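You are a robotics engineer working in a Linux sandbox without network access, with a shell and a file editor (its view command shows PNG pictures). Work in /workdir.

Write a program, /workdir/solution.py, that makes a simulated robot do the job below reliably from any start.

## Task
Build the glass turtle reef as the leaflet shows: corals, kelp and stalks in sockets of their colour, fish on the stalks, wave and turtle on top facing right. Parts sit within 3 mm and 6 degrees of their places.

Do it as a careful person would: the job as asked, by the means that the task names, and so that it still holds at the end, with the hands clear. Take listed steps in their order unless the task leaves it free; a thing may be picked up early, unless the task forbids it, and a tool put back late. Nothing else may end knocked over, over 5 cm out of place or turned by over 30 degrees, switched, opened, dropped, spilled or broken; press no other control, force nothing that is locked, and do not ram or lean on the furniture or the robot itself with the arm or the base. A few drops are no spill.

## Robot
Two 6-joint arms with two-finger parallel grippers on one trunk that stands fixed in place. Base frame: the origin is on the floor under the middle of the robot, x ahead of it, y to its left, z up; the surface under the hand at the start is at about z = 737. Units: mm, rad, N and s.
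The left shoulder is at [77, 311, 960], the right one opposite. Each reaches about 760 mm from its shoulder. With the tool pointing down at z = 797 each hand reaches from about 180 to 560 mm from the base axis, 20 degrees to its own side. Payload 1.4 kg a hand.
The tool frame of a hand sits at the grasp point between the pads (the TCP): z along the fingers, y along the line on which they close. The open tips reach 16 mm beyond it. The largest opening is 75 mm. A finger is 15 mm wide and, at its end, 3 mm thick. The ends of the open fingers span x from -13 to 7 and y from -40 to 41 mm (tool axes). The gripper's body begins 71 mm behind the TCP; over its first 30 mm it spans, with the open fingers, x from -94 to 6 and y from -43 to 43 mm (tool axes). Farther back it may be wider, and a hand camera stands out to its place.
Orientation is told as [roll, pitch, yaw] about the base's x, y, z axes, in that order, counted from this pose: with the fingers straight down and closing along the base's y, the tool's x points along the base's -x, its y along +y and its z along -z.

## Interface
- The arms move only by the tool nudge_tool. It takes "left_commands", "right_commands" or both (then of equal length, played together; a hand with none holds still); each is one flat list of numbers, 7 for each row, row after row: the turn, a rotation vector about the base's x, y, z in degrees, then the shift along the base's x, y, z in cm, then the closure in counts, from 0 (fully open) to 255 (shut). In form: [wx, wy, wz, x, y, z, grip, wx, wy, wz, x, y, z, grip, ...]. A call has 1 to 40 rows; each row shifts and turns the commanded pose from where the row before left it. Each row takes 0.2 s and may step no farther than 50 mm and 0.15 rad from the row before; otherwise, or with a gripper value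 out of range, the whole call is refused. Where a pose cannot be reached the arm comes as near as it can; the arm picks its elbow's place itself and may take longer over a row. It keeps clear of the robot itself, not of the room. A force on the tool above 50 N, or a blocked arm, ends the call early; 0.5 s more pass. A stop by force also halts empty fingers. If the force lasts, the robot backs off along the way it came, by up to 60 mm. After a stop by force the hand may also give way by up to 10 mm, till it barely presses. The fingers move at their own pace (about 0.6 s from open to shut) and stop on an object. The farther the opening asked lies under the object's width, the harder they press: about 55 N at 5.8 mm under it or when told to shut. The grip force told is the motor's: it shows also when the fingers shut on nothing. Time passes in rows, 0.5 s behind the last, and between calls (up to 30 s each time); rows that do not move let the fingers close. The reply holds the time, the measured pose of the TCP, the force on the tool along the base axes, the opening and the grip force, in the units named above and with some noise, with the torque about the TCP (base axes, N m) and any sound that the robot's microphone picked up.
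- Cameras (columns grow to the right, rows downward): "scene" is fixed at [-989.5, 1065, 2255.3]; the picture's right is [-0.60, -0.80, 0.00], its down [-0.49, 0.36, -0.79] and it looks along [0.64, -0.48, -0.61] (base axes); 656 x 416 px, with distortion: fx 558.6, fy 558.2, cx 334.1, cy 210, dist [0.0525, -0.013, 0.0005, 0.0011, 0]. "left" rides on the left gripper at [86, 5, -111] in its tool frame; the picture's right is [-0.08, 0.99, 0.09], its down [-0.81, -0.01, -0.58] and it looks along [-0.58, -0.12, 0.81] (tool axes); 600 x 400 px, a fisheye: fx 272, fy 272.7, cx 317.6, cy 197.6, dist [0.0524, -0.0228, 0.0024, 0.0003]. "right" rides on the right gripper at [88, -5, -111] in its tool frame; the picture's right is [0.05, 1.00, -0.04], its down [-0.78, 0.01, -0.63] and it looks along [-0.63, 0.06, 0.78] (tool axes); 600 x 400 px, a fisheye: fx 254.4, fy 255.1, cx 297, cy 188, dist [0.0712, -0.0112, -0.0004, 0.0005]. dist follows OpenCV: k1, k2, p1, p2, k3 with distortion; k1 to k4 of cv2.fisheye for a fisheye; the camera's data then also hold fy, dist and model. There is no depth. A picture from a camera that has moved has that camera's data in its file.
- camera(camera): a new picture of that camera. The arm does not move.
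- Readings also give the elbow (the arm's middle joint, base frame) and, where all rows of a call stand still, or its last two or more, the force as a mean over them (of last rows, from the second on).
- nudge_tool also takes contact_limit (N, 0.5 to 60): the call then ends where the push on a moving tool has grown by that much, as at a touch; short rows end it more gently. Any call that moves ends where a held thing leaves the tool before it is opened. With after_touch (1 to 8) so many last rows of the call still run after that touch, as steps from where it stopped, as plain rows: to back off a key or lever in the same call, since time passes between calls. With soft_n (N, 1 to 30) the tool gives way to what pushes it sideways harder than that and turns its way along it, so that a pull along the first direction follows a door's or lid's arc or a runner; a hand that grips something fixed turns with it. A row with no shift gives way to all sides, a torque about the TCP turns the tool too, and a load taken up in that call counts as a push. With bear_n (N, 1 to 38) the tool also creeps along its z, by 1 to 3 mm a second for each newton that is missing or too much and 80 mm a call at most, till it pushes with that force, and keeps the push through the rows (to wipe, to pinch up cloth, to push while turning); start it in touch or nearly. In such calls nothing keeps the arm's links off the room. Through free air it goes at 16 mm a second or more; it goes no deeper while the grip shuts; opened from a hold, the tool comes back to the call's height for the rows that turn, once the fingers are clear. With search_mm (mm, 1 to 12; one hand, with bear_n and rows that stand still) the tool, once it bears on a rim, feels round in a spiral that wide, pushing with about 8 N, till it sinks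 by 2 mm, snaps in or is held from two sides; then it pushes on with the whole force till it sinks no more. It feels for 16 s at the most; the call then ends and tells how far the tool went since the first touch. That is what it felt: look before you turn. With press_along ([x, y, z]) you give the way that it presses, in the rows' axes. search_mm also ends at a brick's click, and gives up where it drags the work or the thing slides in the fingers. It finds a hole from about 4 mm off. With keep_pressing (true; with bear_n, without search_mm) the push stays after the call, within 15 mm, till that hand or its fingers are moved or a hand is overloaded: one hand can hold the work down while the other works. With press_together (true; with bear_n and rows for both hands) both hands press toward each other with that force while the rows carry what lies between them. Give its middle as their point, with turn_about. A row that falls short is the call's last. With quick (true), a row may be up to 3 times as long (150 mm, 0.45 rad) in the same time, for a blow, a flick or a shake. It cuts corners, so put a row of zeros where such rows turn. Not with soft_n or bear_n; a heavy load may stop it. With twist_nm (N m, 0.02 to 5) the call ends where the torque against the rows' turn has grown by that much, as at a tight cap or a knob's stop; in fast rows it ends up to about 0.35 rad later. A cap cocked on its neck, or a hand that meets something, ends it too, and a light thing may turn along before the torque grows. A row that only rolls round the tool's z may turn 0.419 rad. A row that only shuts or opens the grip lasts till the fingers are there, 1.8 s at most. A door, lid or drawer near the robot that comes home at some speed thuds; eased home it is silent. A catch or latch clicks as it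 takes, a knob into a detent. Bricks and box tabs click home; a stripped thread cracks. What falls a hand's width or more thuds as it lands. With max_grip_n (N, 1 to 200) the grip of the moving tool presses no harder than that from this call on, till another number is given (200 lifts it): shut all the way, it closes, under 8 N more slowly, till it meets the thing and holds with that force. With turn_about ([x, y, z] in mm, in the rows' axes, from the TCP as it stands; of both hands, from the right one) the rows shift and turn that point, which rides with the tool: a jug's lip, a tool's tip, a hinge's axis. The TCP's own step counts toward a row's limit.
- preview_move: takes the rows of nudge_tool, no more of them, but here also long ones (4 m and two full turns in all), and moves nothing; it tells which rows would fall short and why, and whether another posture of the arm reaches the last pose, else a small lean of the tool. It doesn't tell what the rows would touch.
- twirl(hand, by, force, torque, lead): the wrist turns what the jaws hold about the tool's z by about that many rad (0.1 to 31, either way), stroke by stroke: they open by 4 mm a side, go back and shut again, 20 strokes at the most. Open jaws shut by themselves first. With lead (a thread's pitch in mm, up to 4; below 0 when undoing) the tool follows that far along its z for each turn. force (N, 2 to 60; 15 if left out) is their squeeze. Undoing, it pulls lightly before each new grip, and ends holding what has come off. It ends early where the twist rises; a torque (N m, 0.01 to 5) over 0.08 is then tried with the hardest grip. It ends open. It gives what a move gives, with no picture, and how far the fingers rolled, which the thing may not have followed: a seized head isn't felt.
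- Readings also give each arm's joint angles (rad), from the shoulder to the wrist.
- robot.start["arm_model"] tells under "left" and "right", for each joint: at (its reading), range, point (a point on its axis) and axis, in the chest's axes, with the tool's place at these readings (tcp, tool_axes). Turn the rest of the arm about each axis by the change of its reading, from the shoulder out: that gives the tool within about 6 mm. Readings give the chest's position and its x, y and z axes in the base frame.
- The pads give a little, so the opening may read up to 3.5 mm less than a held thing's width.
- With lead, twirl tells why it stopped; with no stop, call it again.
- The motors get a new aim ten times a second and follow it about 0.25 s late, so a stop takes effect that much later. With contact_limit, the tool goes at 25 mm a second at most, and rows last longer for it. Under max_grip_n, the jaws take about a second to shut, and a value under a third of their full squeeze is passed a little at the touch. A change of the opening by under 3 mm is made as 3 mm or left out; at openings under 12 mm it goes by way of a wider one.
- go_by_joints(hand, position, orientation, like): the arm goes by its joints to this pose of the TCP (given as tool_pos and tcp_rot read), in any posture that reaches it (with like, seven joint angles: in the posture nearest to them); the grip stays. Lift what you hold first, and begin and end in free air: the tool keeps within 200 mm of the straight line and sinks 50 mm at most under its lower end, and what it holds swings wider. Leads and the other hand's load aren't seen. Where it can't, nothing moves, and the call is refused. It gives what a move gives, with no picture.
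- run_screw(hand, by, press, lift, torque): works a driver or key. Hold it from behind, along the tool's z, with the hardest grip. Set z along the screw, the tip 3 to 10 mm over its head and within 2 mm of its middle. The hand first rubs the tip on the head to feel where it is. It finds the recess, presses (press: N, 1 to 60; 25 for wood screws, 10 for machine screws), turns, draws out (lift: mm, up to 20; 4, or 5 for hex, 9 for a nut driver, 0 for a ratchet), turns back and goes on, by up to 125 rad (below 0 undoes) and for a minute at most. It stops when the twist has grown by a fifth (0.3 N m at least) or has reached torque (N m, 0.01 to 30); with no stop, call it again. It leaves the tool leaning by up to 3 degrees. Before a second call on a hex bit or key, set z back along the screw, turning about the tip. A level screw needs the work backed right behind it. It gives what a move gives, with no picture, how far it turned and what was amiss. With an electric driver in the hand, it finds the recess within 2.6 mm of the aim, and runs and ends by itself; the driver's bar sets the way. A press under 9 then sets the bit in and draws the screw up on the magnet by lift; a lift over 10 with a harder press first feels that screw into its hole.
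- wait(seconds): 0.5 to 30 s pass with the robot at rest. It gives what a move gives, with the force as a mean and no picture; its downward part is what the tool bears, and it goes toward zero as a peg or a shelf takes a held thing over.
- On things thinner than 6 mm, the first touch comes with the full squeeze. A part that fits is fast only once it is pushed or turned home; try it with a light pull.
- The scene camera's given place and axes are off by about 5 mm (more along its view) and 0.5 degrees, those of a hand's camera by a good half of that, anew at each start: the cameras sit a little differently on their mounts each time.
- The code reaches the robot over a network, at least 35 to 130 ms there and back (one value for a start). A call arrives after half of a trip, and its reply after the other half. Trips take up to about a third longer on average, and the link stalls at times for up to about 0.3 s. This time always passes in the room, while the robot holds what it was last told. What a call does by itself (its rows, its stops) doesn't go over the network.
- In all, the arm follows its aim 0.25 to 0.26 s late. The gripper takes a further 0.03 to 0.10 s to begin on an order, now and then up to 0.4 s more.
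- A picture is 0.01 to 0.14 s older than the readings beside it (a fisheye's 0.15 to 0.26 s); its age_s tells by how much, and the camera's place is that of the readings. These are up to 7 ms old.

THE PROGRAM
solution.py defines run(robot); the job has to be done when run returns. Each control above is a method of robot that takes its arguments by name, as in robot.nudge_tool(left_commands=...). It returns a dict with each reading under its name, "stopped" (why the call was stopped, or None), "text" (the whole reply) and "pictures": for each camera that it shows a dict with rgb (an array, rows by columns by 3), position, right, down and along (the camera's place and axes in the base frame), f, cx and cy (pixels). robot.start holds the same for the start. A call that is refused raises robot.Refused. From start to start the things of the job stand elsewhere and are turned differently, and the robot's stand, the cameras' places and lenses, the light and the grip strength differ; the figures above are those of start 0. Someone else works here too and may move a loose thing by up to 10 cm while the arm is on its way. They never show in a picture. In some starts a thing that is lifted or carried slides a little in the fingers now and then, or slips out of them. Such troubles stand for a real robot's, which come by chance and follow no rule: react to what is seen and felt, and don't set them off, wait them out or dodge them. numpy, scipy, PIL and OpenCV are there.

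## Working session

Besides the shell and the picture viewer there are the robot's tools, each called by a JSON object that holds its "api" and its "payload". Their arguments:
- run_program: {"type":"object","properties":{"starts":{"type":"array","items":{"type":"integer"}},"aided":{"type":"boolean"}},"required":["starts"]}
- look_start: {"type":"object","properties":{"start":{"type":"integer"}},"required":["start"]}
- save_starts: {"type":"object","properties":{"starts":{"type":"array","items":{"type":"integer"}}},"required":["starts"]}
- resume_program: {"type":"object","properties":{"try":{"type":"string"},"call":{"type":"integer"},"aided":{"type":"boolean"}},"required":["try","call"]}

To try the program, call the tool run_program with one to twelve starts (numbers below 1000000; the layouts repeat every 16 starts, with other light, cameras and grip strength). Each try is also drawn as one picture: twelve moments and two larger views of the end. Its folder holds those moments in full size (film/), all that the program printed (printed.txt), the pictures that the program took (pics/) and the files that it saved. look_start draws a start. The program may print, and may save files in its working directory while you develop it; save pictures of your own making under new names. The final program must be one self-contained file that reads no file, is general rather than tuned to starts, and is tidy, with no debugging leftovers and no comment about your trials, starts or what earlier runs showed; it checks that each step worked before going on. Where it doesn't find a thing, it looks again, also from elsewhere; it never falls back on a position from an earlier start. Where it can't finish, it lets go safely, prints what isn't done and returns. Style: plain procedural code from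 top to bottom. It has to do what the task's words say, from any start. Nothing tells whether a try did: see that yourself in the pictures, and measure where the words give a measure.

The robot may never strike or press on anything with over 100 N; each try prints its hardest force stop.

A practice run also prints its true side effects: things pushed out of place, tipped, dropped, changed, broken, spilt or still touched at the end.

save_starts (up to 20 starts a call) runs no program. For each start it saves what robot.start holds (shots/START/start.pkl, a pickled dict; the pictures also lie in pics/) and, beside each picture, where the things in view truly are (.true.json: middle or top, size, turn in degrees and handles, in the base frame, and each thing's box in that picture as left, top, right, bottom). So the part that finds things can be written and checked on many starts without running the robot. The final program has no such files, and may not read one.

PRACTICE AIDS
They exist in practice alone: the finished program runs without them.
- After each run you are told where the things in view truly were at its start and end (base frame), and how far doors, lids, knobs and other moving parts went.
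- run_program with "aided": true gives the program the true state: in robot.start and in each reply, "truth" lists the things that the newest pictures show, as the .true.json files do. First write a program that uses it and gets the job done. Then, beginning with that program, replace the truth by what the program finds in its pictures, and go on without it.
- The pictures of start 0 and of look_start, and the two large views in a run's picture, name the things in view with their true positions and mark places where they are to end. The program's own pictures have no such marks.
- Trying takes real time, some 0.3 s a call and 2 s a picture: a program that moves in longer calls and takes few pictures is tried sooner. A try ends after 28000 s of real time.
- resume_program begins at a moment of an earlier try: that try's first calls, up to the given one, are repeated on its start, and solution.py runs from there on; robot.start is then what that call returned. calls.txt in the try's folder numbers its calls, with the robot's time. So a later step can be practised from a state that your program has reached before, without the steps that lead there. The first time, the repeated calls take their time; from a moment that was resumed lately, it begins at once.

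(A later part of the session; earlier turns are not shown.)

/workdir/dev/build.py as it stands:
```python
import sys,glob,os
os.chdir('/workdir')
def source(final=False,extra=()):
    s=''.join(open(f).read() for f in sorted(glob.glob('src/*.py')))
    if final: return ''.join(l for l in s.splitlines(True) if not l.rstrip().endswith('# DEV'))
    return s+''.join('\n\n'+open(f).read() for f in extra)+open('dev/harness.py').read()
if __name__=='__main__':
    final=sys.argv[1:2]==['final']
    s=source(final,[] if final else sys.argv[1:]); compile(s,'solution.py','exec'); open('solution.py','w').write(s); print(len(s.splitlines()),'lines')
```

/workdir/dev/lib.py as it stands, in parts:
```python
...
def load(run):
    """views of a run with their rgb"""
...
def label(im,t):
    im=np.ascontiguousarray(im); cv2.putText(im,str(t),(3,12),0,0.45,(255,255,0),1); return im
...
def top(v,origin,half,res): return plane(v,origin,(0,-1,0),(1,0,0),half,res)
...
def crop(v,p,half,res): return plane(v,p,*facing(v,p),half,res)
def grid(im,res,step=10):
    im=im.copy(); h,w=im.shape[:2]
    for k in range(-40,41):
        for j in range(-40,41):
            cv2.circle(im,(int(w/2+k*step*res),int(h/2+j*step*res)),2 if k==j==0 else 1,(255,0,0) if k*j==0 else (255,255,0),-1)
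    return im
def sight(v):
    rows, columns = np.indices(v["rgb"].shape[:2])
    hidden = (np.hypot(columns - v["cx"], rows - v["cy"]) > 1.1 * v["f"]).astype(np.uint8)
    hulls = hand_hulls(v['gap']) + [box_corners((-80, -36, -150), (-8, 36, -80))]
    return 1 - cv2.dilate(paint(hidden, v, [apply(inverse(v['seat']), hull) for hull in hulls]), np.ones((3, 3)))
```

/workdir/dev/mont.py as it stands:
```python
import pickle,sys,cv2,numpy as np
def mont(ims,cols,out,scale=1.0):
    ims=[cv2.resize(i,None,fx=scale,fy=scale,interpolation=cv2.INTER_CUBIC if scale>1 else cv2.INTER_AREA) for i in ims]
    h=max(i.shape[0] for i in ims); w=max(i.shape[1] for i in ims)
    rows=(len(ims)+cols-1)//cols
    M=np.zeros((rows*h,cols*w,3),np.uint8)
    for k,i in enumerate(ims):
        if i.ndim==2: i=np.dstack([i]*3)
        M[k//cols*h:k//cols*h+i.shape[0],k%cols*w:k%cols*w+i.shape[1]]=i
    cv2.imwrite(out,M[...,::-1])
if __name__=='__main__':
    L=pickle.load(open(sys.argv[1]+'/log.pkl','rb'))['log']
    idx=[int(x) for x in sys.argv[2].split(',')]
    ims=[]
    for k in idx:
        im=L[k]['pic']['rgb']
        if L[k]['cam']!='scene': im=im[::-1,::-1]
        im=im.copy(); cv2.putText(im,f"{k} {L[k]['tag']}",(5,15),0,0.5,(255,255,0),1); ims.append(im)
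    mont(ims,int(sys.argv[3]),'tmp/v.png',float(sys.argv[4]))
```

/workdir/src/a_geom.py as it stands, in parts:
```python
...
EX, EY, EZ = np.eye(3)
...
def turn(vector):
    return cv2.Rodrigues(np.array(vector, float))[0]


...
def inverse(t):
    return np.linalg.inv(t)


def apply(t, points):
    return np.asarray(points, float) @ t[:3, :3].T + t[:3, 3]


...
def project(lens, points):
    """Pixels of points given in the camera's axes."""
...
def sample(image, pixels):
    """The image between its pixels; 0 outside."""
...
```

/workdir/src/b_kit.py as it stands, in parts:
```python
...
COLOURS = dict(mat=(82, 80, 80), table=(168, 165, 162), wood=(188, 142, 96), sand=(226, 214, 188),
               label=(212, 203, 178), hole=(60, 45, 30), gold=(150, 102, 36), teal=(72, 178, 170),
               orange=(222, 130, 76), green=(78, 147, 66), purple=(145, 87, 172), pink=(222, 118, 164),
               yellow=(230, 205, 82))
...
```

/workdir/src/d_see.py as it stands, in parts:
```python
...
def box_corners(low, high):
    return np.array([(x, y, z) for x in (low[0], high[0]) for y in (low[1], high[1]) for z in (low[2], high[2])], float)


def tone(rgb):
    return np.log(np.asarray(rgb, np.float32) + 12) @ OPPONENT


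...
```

View /workdir/tmp/m.png

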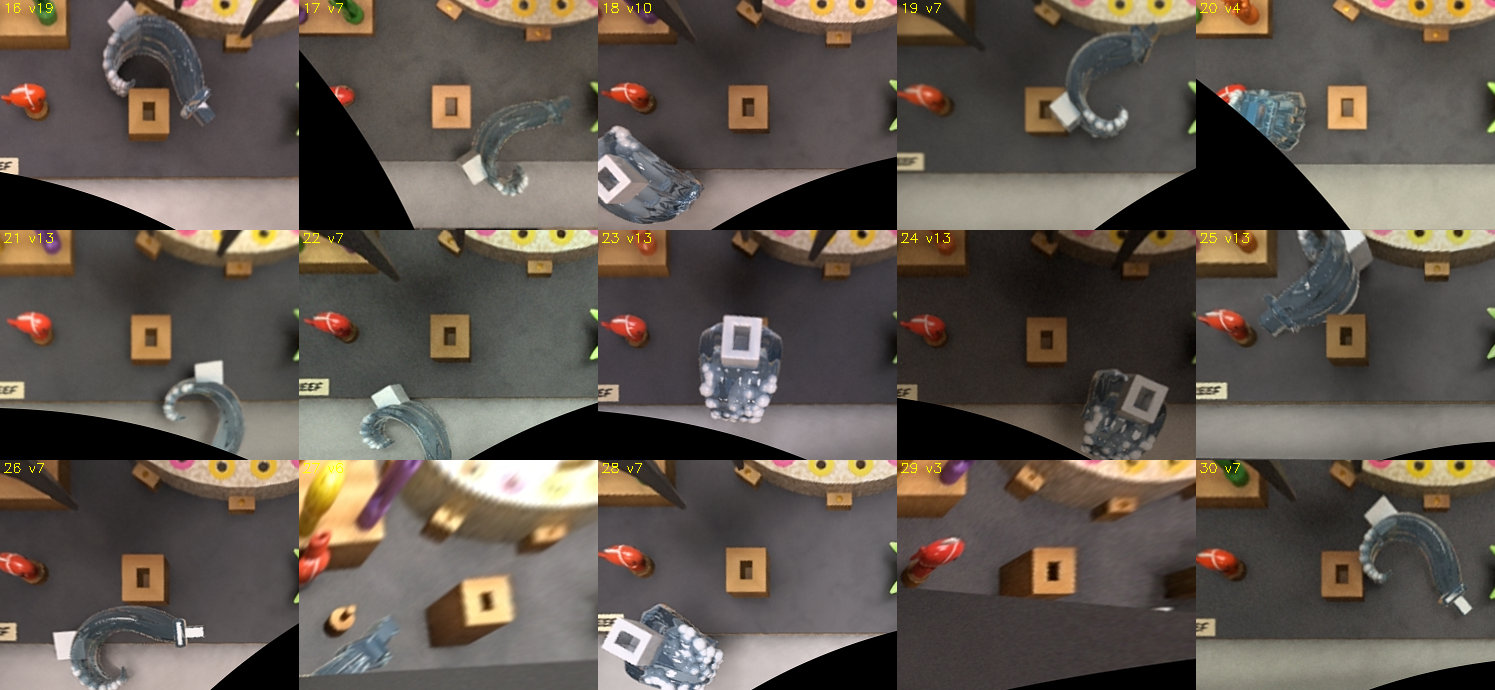

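```bash
cd /workdir; cut -c1-200 runs/010_start29/notes.txt | head -14; cut -c1-200 runs/010_start27/notes.txt | head -8; python3 -c "
exec(open('dev/lib.py').read())
R=load(29); print({k:v for k,v in R['start'].items() if k.startswith(('left_t','right_t','left_j','right_j'))})
print(R['calls'][0][2]['text']); print(np.reshape(R['calls'][0][1]['left_commands'],(-1,7)))
ims=[]
for s,p in ((23,(-146,80,55)),(28,(-200,150,50))):
    V=load(s)['views']
    for k in (0,1,4,6,7,10,13,15): ims.append(label(crop(V[k],p,(60,75),1.5),f'{s} v{k}'))
mont(ims,8,'tmp/m.png')"
```

```text
[1]  move left 12 at [-229.25  311.49  119.4 ] lag [ 148.1 -121.4  155.4] 25.9 F [0.2, -0.6, -1.2] gap 19.8 0.1  {'left hand out of reach, approached as far as the arm can': "row 1 (row 1: the arm wou
[2]  move right 12 at [-229.64 -314.8   118.61] lag [148.5 124.7 156.2] 25.9 F [-0.1, 0.3, -0.8] gap 19.4 0.1  {'right hand out of reach, approached as far as the arm can': "row 1 (row 1: the arm woul
[3] look left 238/402 S [  3.09   1.35  -6.74  99.01 -28.91 -14.13] 
[4] look right 117/246 S [ 1.97 -0.4  -0.34  3.97 18.12 -5.7 ] 
[5]  move right 8 at [-192.04 -327.87  103.27] lag [ 28.5 -85.3 136.2] 42.2 F [-1.3, 0.5, 0.3] gap 19.4 0.0  {'right hand out of reach, approached as far as the arm can': "row 1 (row 1: the arm would 
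[6]  move left 8 at [-135.08  288.88  108.  ] lag [ 28.1  88.6 135.4] 42.0 F [0.4, 0.9, -0.6] gap 19.8 0.1  {'left hand out of reach, approached as far as the arm can': "row 1 (row 1: the arm would me
[7]  move left 17 at [-134.69  288.76  108.49] lag [163.42 -59.97  60.28] 51.7 F [1.2, 0.6, -0.4] gap 59.8 0.1  {'left hand out of reach, approached as far as the arm can': "row 1 (row 1: the arm woul
[8] look left 209/378  [-0.04  0.01  0.01 -0.05  0.01 -0.05] 
[9]  move left 18 at [-136.47  290.86  109.29] lag [ 80.82 -83.49  47.78] 60.1 F [0.2, -0.2, -0.1] gap 24.8 0.0  {'left hand out of reach, approached as far as the arm can': "row 1 (row 1: the arm wou
[10] look left 225/396  [-0.03 -0.01 -0.    0.12 -0.03  0.03] 
[11]  move left 18 at [-136.42  290.81  109.25] lag [  45.46 -267.99   58.44] 62.7 F [-0.3, 0.8, 0.6] gap 44.6 0.1  {'left hand out of reach, approached as far as the arm can': "row 1 (row 1: the arm 
[12] look left 220/387  [-0.01 -0.03  0.    0.11 -0.03  0.05] 
[13]  move left 18 at [-136.36  290.93  109.28] lag [ 171.23 -277.2    51.8 ] 20.5 F [0.3, 0.1, -0.2] gap 14.8 0.1  {'left hand out of reach, approached as far as the arm can': "row 1 (row 1: the arm 
[14] look left 223/397  [-0.01 -0.03  0.01  0.15 -0.09  0.13] 
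[1]  move left 12 at [-225.36  311.65  120.47] lag [ 144.2 -121.7  154.3] 26.8 F [0.7, -0.1, 0.1] gap 19.7 0.0  {'left hand out of reach, approached as far as the arm can': "row 1 (row 1: the arm woul
[2]  move right 12 at [-230.33 -313.09  118.12] lag [149.2 123.  156.7] 25.8 F [-1.8, 1.0, 0.3] gap 20.0 0.1  {'right hand out of reach, approached as far as the arm can': "row 1 (row 1: the arm would
[3] look left 67/324 S [-0. -0. -0.  0.  0. -0.] NOT LOCATED
[4] look right 39/213 S [-0.  0.  0.  0.  0. -0.] NOT LOCATED
[5]  move right 8 at [-230.33 -313.09  118.12] lag [ 29.2 -87.  136.7] 41.4 F [-0.1, -0.1, 0.1] gap 20.0 0.0  {'right hand out of reach, approached as far as the arm can': "row 1 (row 1: the arm would
[6]  move left 8 at [-225.36  311.55  120.47] lag [ 24.2  88.4 134.3] 42.9 F [0.6, 0.5, -0.1] gap 19.7 0.0  {'left hand out of reach, approached as far as the arm can': "row 1 (row 1: the arm would me
[7]  move left 15 at [-225.36  311.55  120.37] lag [244.7  -97.13  50.69] 46.9 F [0.1, 0.5, -0.3] gap 59.7 0.1  {'left hand out of reach, approached as far as the arm can': "row 1 (row 1: the arm woul
[8] look left 58/326 S [ 0. -0. -0.  0.  0.  0.] NOT LOCATED
{'left_tool_pos': [241.4, 311.4, 873.6], 'left_tcp_rot': [0.209, -0.655, -0.339], 'left_joint angles': [0.0, -0.899, 0.0, 2.859, 0.499, 1.571, -0.265], 'right_tool_pos': [241.4, -314.8, 873.7], 'right_tcp_rot': [-0.241, -0.646, 0.361], 'right_joint angles': [0.003, -0.899, 0.0, 2.859, 0.499, 1.588, -0.284]}
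time_s: 1.3
left_tool_pos: [241.9, 311.4, 874.6]
left_tcp_rot: [0.211, -0.656, -0.338]
left_wrist_force: [0.2, -0.6, -1.2]
left_wrist_torque: [-0.03, -0.01, 0.0]
left_opening: 19.8
left_grasp_force: 0.1
left_joint angles: [0.0, -0.901, 0.0, 2.857, 0.501, 1.571, -0.265]
left_elbow: [-127.0, 300.0, 1124.0]
left hand out of reach, approached as far as the arm can: row 1 (row 1: the arm would meet the robot's body; short by 33.0 mm and 0.0 rad)
right_tool_pos: [241.5, -314.8, 873.8]
right_tcp_rot: [-0.241, -0.646, 0.361]
right_wrist_force: [-0.7, 0.8, -0.7]
right_wrist_torque: [0.01, -0.01, -0.04]
right_opening: 74.9
right_grasp_force: 0.2
right_joint angles: [0.003, -0.899, 0.0, 2.859, 0.499, 1.588, -0.284]
right_elbow: [-127.2, -301.0, 1123.9]
left joints allow a turn about the tool's z of: [1.222, 0.0]
chest position: [0.1, -0.0, 959.9]
chest axes: [[1.0, 0.0, 0.0], [0.0, 1.0, 0.0], [0.0, 0.0, 1.0]]
[[  0.     0.     0.     0.96   0.     3.16 188.  ]
 [  0.     0.     0.     0.96   0.     3.16 188.  ]
 [  0.     0.     0.     0.96   0.     3.16 188.  ]
 [  0.     0.     0.     0.96   0.     3.16 188.  ]
 [ -0.42   4.57  -2.36   2.2   -2.43   0.6  188.  ]
 [ -0.42   4.57  -2.36   2.2   -2.43   0.6  188.  ]
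 [ -0.42   4.57  -2.36   2.2   -2.43   0.6  188.  ]
 [ -0.42   4.57  -2.36   2.2   -2.43   0.6  188.  ]
 [ -0.42   4.57  -2.36   2.2   -2.43   0.6  188.  ]
 [  0.     0.     0.     0.     0.     0.   188.  ]
 [  0.     0.     0.     0.     0.     0.   188.  ]
 [  0.     0.     0.     0.     0.     0.   188.  ]]Traceback (most recent call last):
  File "<string>", line 8, in <module>
    for k in (0,1,4,6,7,10,13,15): ims.append(label(crop(V[k],p,(60,75),1.5),f'{s} v{k}'))
                                                         ~^^^
IndexError: list index out of range
```

View /workdir/tmp/m.png

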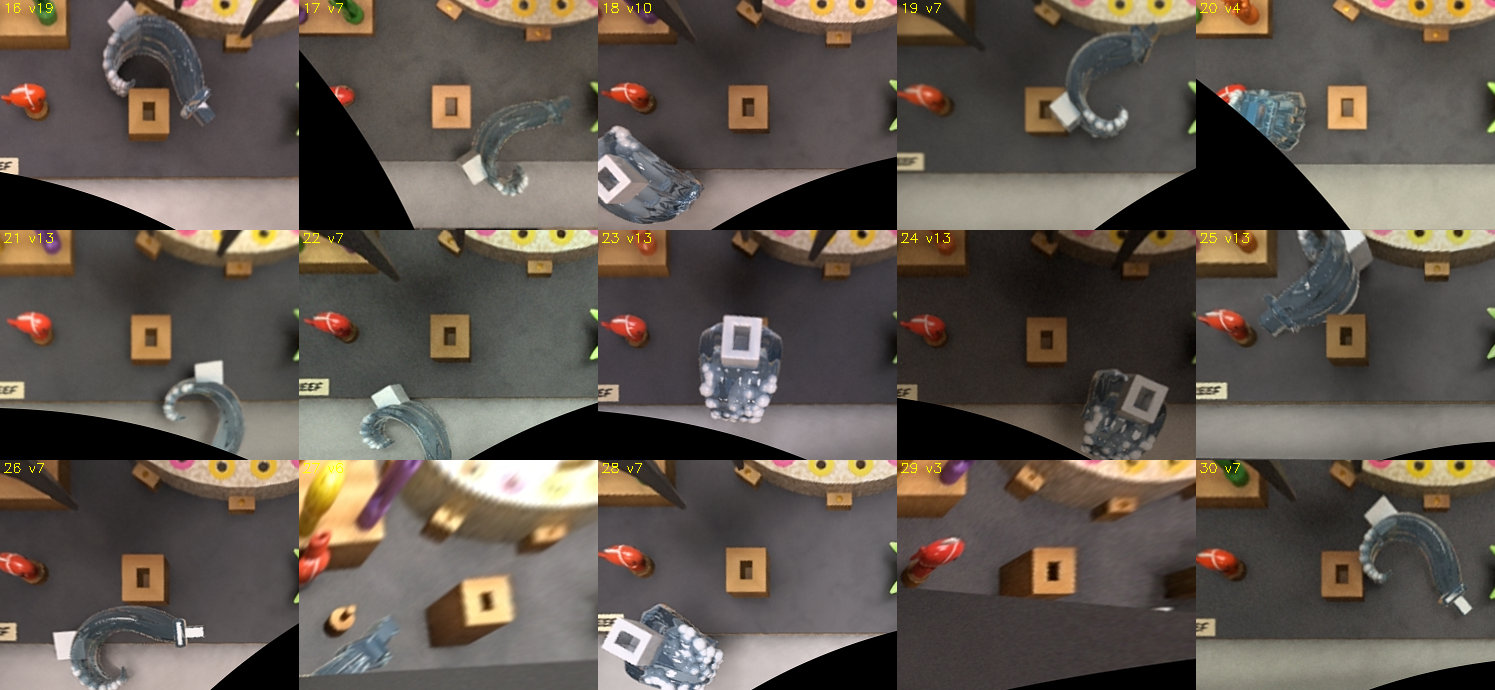

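```bash
cd /workdir; python3 -c "
exec(open('dev/lib.py').read())
ims=[]
for s,p in ((23,(-146,80,55)),(28,(-200,150,50))):
    V=load(s)['views']
    for k in (0,1,4,6,7,10,12,13): ims.append(label(crop(V[k],p,(60,75),1.5),f'{s} v{k}'))
mont(ims,8,'tmp/m.png')"
```

```text
(no output)
```

View /workdir/tmp/m.png

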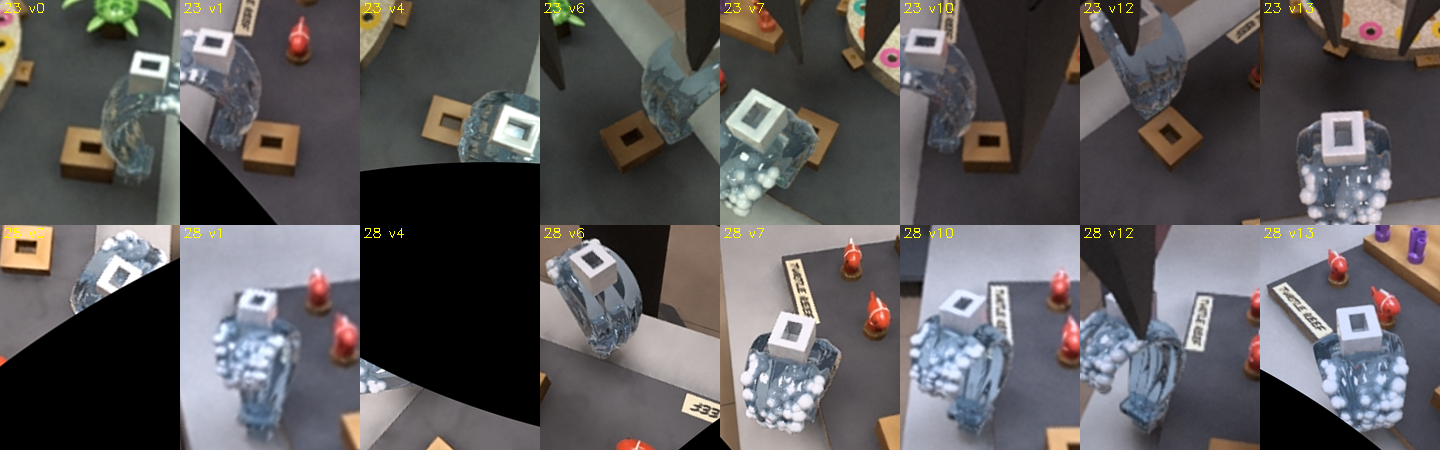

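```bash
cd /workdir; python3 -c "
exec(open('dev/lib.py').read())
V=load(23)['views']; print(V[-1]['size'])
ims=[]
for k in (0,1,4,7,10,13):
    print(k,V[k]['camera'][:3,3],V[k]['size'])
    ims.append(label(grid(top(V[k],(-180,80,112),30,4),4),k))
V=load(26)['views']; print(V[-1]['size'],V[7]['camera'][:3,3],V[13]['camera'][:3,3])
mont(ims,6,'tmp/m.png')
a=cv2.imread('tmp/m.png')[...,::-1]
b=np.hstack([grid(top(V[k],(-215,97,15),(72,50),5),5) for k in (7,13)])
cv2.imwrite('tmp/m.png',np.vstack([a,b])[...,::-1])"
```

```text
1.0055148386124604
0 [-187.58  355.35  361.19] 0.9945007980574506
1 [-116.42 -131.72  357.21] 1.0059219416318785
4 [-157.19  117.7   272.45] 1.0037276174524108
7 [-225.43   39.3   231.59] 1.0066751445563047
10 [-142.82  -90.28  288.77] 1.0047204850773825
13 [-233.93   91.31  237.48] 1.0055148386124604
1.0569134693435027 [-224.12    7.59  236.29] [-265.4    61.45  215.83]
```

View /workdir/tmp/m.png

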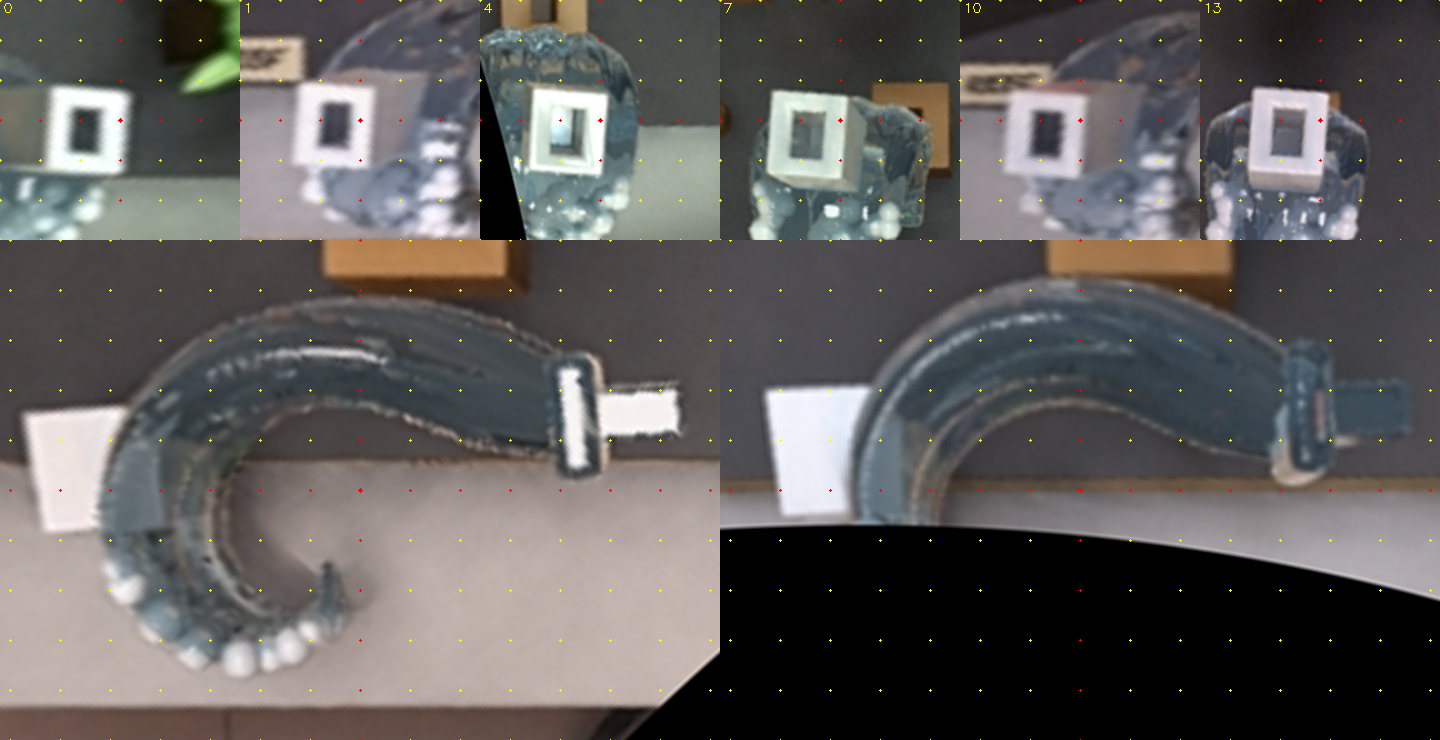

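```bash
cd /workdir; python3 -c "
exec(open('dev/lib.py').read())
ims=[]
for s,k in ((16,19),(17,7),(18,10),(19,7),(20,13),(21,12),(22,6),(24,12),(25,7),(26,7),(28,6),(30,13)):
    v=load(s)['views'][k]
    P=np.array([(x,y,0) for x in range(-190,-85,6) for y in range(-280,280,6)])*v['size']
    px=project(v,apply(inverse(v['camera']),P)); ok=sample(sight(v).astype(np.float32),px)>.99
    im=cv2.GaussianBlur(v['rgb'].astype(np.float32),(0,0),.8)
    mat=np.median(sample(im,px[ok]),0); print(s,mat)
    im=im/mat*82
    L=np.log(im+12); b=L[...,2]*.7+L[...,1]*.3-L[...,0]
    v['show']=np.clip(np.dstack([b*500+60]*3),0,255).astype(np.uint8)
    ims.append(label(crop(v,(-170,80,20),(100,80),1.2),f'{s} v{k}'))
    v['show']=np.clip(im,0,255).astype(np.uint8)
    ims.append(crop(v,(-170,80,20),(100,80),1.2))
mont(ims,6,'tmp/m.png')"
```

```text
16 [92.01 81.97 83.45]
17 [92.55 86.54 79.32]
18 [81.58 72.23 70.74]
19 [71.63 69.13 64.98]
20 [63.13 65.3  65.45]
21 [70.81 68.23 64.85]
22 [71.97 72.7  67.39]
24 [38.61 32.66 29.2 ]
25 [98.68 94.71 90.11]
26 [73.73 68.25 67.52]
28 [92.85 87.95 87.91]
30 [73.02 70.29 67.43]
```

View /workdir/tmp/m.png

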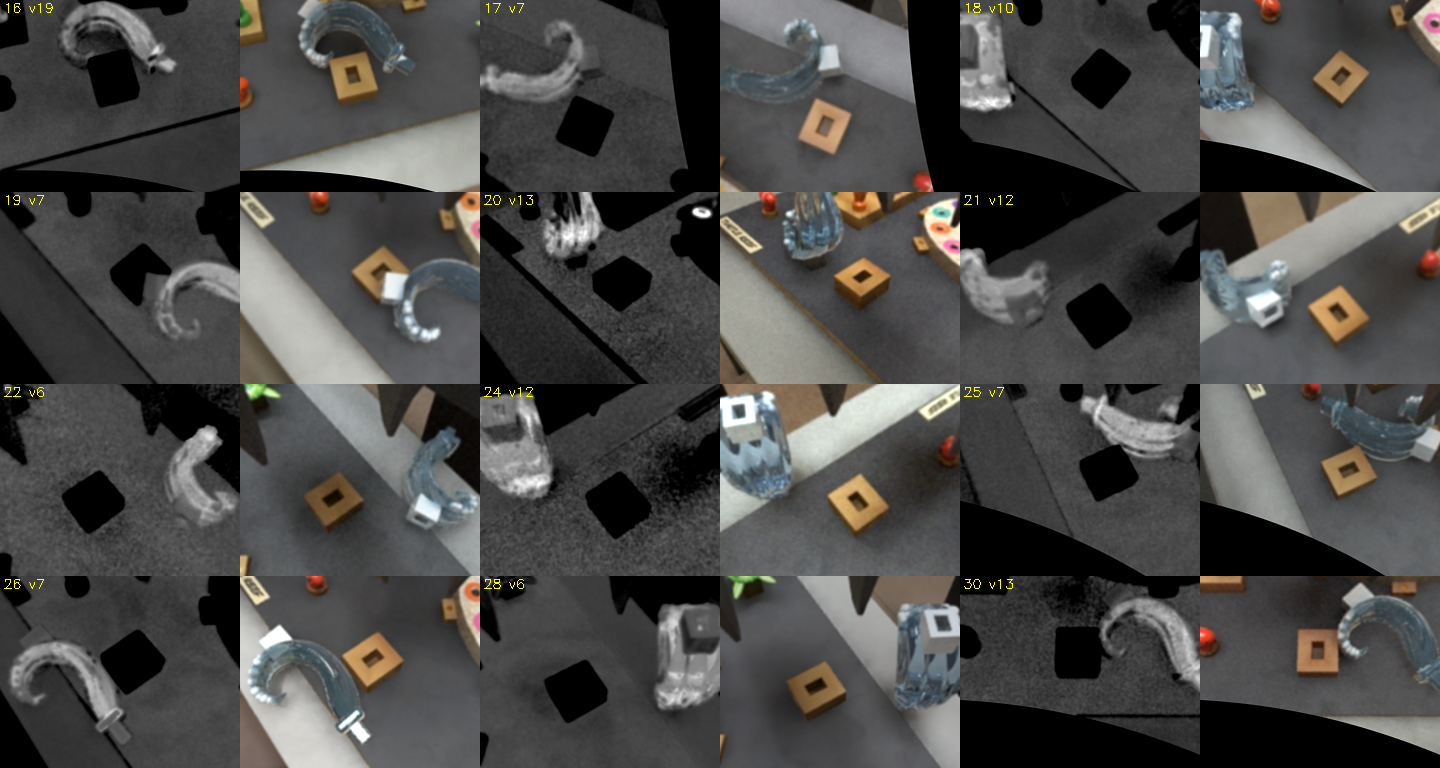

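```bash
cd /workdir
python3 -c "
exec(open('dev/lib.py').read())
V=load(26)['views']; s=V[-1]['size']; ims=[]
def best(V,p,n):
    sc=[]
    for v in V:
        P=np.array(p)+box_corners((-20,-20,-10),(20,20,10))
        sc.append(sample(sight(v).astype(np.float32),project(v,apply(inverse(v['camera']),P))).mean()**3/np.linalg.norm(v['camera'][:3,3]-p))
    return np.argsort(sc)[::-1][:n]
for p,h,r in (((-146,-70,28),60,2.4),((-136.6,177,22),24,6)):
    p=np.array(p)*s
    for k in best(V,p,5):
        d=V[k]['camera'][:3,3]-p; print(k,d)
        ims.append(label(crop(V[k],p,h,r),f'v{k}'))
mont(ims,5,'tmp/m.png')"
```

```text
10 [-43.37 -45.52 233.07]
13 [-111.09  135.44  186.23]
4 [-54.68 195.05 236.34]
9 [  43.09 -213.22  231.41]
1 [ -92.32 -158.11  316.39]
13 [-121.02 -125.62  192.57]
3 [ 20.64 100.76 240.64]
7 [ -79.74 -179.49  213.04]
0 [-102.04   43.4   314.03]
12 [  15.56 -222.6   192.83]
```

View /workdir/tmp/m.png

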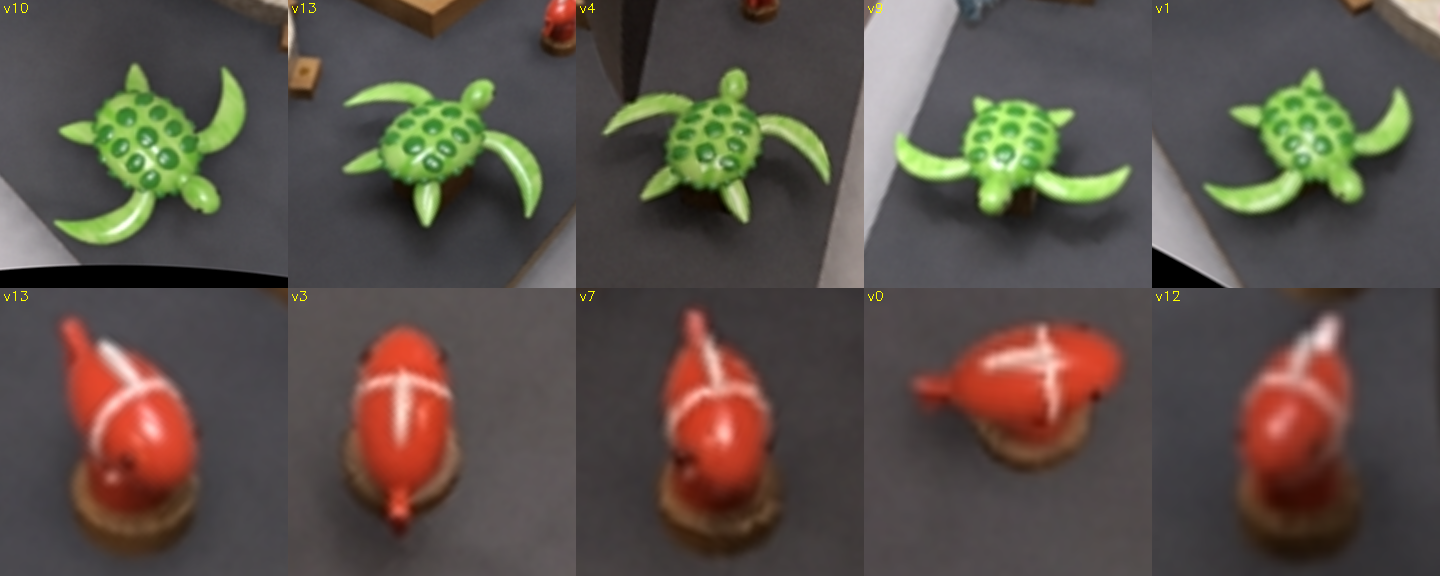

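```bash
cd /workdir; ls shots/1/pics; python3 -c "
import json;d=json.load(open('shots/1/pics/000_scene.true.json'));print(str(d)[:900])"; cat >> dev/lib.py <<'EOF'
NAME={'brain coral':'brain','anemone':'anemone','tube sponge':'sponge','fish stalk':'stalk','staghorn coral':'staghorn','kelp frond':'kelp','little fish':'fish'}
def truth(start):
    """true things of a layout in board mm: (kind, middle, size, yaw)"""
    k=start%16; k=21 if k==5 else k
    x,y,a,s=json.load(open('dev/boards.json'))[str(k)]
    T={}
    for f in glob.glob(f'shots/{k}/pics/*.true.json'):
        d=json.load(open(f)); d=d['things'] if isinstance(d,dict) else d
        for t in d:
            if t['name'] in NAME: T[tuple(t['middle'])]=t
    z0=np.median([t['middle'][2] for t in T.values() if t['name']=='tube sponge'])-27.7*s
    return [(NAME[t['name']],turn(-EZ*a)@(np.array(t['middle'])-(x,y,z0)),t) for t in T.values()],s
EOF
```

```text
000_left.json
000_left.png
000_left.true.json
000_right.json
000_right.png
000_right.true.json
000_scene.json
000_scene.png
000_scene.true.json
{'time_s': 0.0, 'things': [{'name': 'brain coral', 'centre': [506.0, -209.0, 781.0], 'size': [22.0, 22.0, 37.0], 'yaw': 161.0, 'tilt': 0, 'foot_top_z': [763.0, 800.0], 'box': [490, 290, 504, 303]}, {'name': 'anemone', 'centre': [501.0, 212.0, 783.0], 'size': [21.0, 21.0, 42.0], 'yaw': 122.0, 'tilt': 0, 'foot_top_z': [763.0, 804.0], 'box': [302, 150, 314, 164]}, {'name': 'tube sponge', 'centre': [505.0, -112.0, 785.0], 'size': [18.0, 17.0, 45.0], 'yaw': -31.0, 'tilt': 0, 'foot_top_z': [763.0, 808.0], 'box': [443, 257, 457, 268]}, {'name': 'fish stalk', 'centre': [444.0, -231.0, 788.0], 'size': [7.0, 7.0, 61.0], 'yaw': 149.0, 'tilt': 0, 'foot_top_z': [758.0, 819.0], 'box': [480, 329, 494, 337]}, {'name': 'staghorn coral',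 'centre': [437.0, 210.0, 786.0], 'size': [19.0, 19.0, 47.0], 'yaw': -123.0, 'tilt': 0, 'foot_top_z': [763.0, 810.0], 'box': [281, 173, 292, 189]}, {'name': 'kelp frond', 
```

```bash
cd /workdir; sed -i "s/t\['middle'\]/t['centre']/g" dev/lib.py; cat > dev/t_col.py <<'EOF'
exec(open('dev/lib.py').read())
import collections
C=collections.defaultdict(list); SZ=collections.defaultdict(list)
for st in (16,17,18,19,20,21,22,23,24,25,26,28,30):
    T,s=truth(st)
    for k,p,t in T: SZ[k].append(np.r_[np.array(t['size'])/s,(p[2]-t['size'][2]/2)/s])
    for v in load(st)['views'][2:]:
        S=sight(v).astype(np.float32); im=cv2.GaussianBlur(v['rgb'].astype(np.float32),(0,0),.8)
        def col(P):
            px=project(v,apply(inverse(v['camera']),np.array(P).reshape(-1,3)*v['size'])); ok=sample(S,px)>.99
            return sample(im,px[ok])
        mat=col([(x,y,0) for x in range(-190,-85,6) for y in range(-280,280,6)])
        sand=col([(x,y,19.6) for x in range(-20,30,4) for y in (-70,-60,-50,50,60,70)])
        if len(mat)<100 or len(sand)<20: continue
        mat=np.median(mat,0); sand=np.median(sand,0); g=np.sqrt(np.array(COLOURS['mat'])/mat*np.array(COLOURS['sand'])/sand)
        def add(k,c):
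            for x in np.reshape(c,(-1,3)): C[k].append(tone(x*g))
        add('mat',mat); add('sand',sand)
        for k,p,t in T: add(k,col(p/s+[0,0,dict(brain=8,anemone=0,staghorn=-6,kelp=-12,fish=1).get(k,0)]))
        add('turtle',col([(-146,-98,32),(-120,-88,30),(-172,-88,30),(-146,-70,36),(-140,-70,36)]))
        w=col([(x,y,17) for x in (-33,33) for y in (-265,-240,-190,-160,160,190,240,265)])
        if len(w)>4: add('wood',np.median(w,0))
        w=col([(-215,y,-9) for y in range(-250,250,20)])
        if len(w)>6: add('table',np.median(w,0))
M=np.full((520,900,3),255,np.uint8)
D=dict(mat=(0,0,0),table=(150,150,150),sand=(200,200,150),wood=(140,100,50),brain=(230,210,0),anemone=(255,100,180),sponge=(150,60,200),stalk=(0,190,190),staghorn=(255,130,0),kelp=(0,110,0),turtle=(100,230,50),fish=(255,0,0))
for k,c in C.items():
    c=np.array(c); a=np.degrees(np.arctan2(c[:,1],c[:,0])); a=(a-np.median(a)+180)%360-180+np.median(a)
    print(k,len(c),np.median(c,0),'ang',np.percentile(a,[5,25,50,75,95]).round(),'sat',np.percentile(np.hypot(c[:,0],c[:,1]),[5,25,50,75,95]),np.median(SZ[k],0) if k in SZ else '')
    for u,w,_ in c: cv2.circle(M,(int(380+u*300),int(370-w*300)),1,D[k],-1)
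cv2.imwrite('tmp/m.png',M[...,::-1])
EOF
python3 dev/t_col.py
```

```text
mat 107 [0.01 0.01 2.72] ang [-95.  -9.  27.  48.  71.] sat [0.01 0.01 0.02 0.03 0.06] 
sand 107 [0.06 0.15 3.24] ang [64. 66. 69. 72. 76.] sat [0.12 0.15 0.16 0.17 0.19] 
brain 59 [0.21 1.1  2.92] ang [73. 77. 79. 80. 82.] sat [0.55 0.87 1.13 1.27 1.53] [22.47 22.47 38.31  4.46]
anemone 76 [0.59 0.22 2.81] ang [11. 18. 21. 26. 30.] sat [0.3  0.52 0.65 0.73 0.8 ] [21.73 21.73 42.56  4.44]
kelp 94 [-0.41  0.57  2.47] ang [105. 123. 127. 132. 139.] sat [0.39 0.62 0.72 0.83 0.95] [17.13 17.13 68.7   4.53]
sponge 148 [ 0.43 -0.22  2.71] ang [-41. -34. -27. -23. -11.] sat [0.39 0.44 0.48 0.52 0.56] [17.95 17.44 46.48  4.46]
fish 44 [0.79 0.6  2.88] ang [28. 36. 38. 42. 46.] sat [0.59 0.82 0.98 1.17 1.3 ] [33.76 14.88 25.51  7.39]
wood 88 [0.26 0.55 3.01] ang [58. 63. 65. 67. 69.] sat [0.53 0.57 0.61 0.64 0.7 ] 
table 99 [0.01 0.03 3.12] ang [-34.  56.  68.  81. 128.] sat [0.01 0.02 0.03 0.05 0.07] 
stalk 163 [-0.4  -0.06  2.73] ang [-205. -180. -171. -166. -157.] sat [0.25 0.33 0.41 0.52 0.68] [ 7.56  7.56 62.36  2.4 ]
turtle 356 [-0.27  0.44  3.08] ang [112. 116. 119. 124. 150.] sat [0.34 0.44 0.53 0.62 0.75] 
staghorn 163 [0.56 0.79 2.86] ang [45. 51. 55. 58. 63.] sat [0.52 0.76 0.98 1.16 1.38] [19.84 19.84 48.18  4.56]
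```

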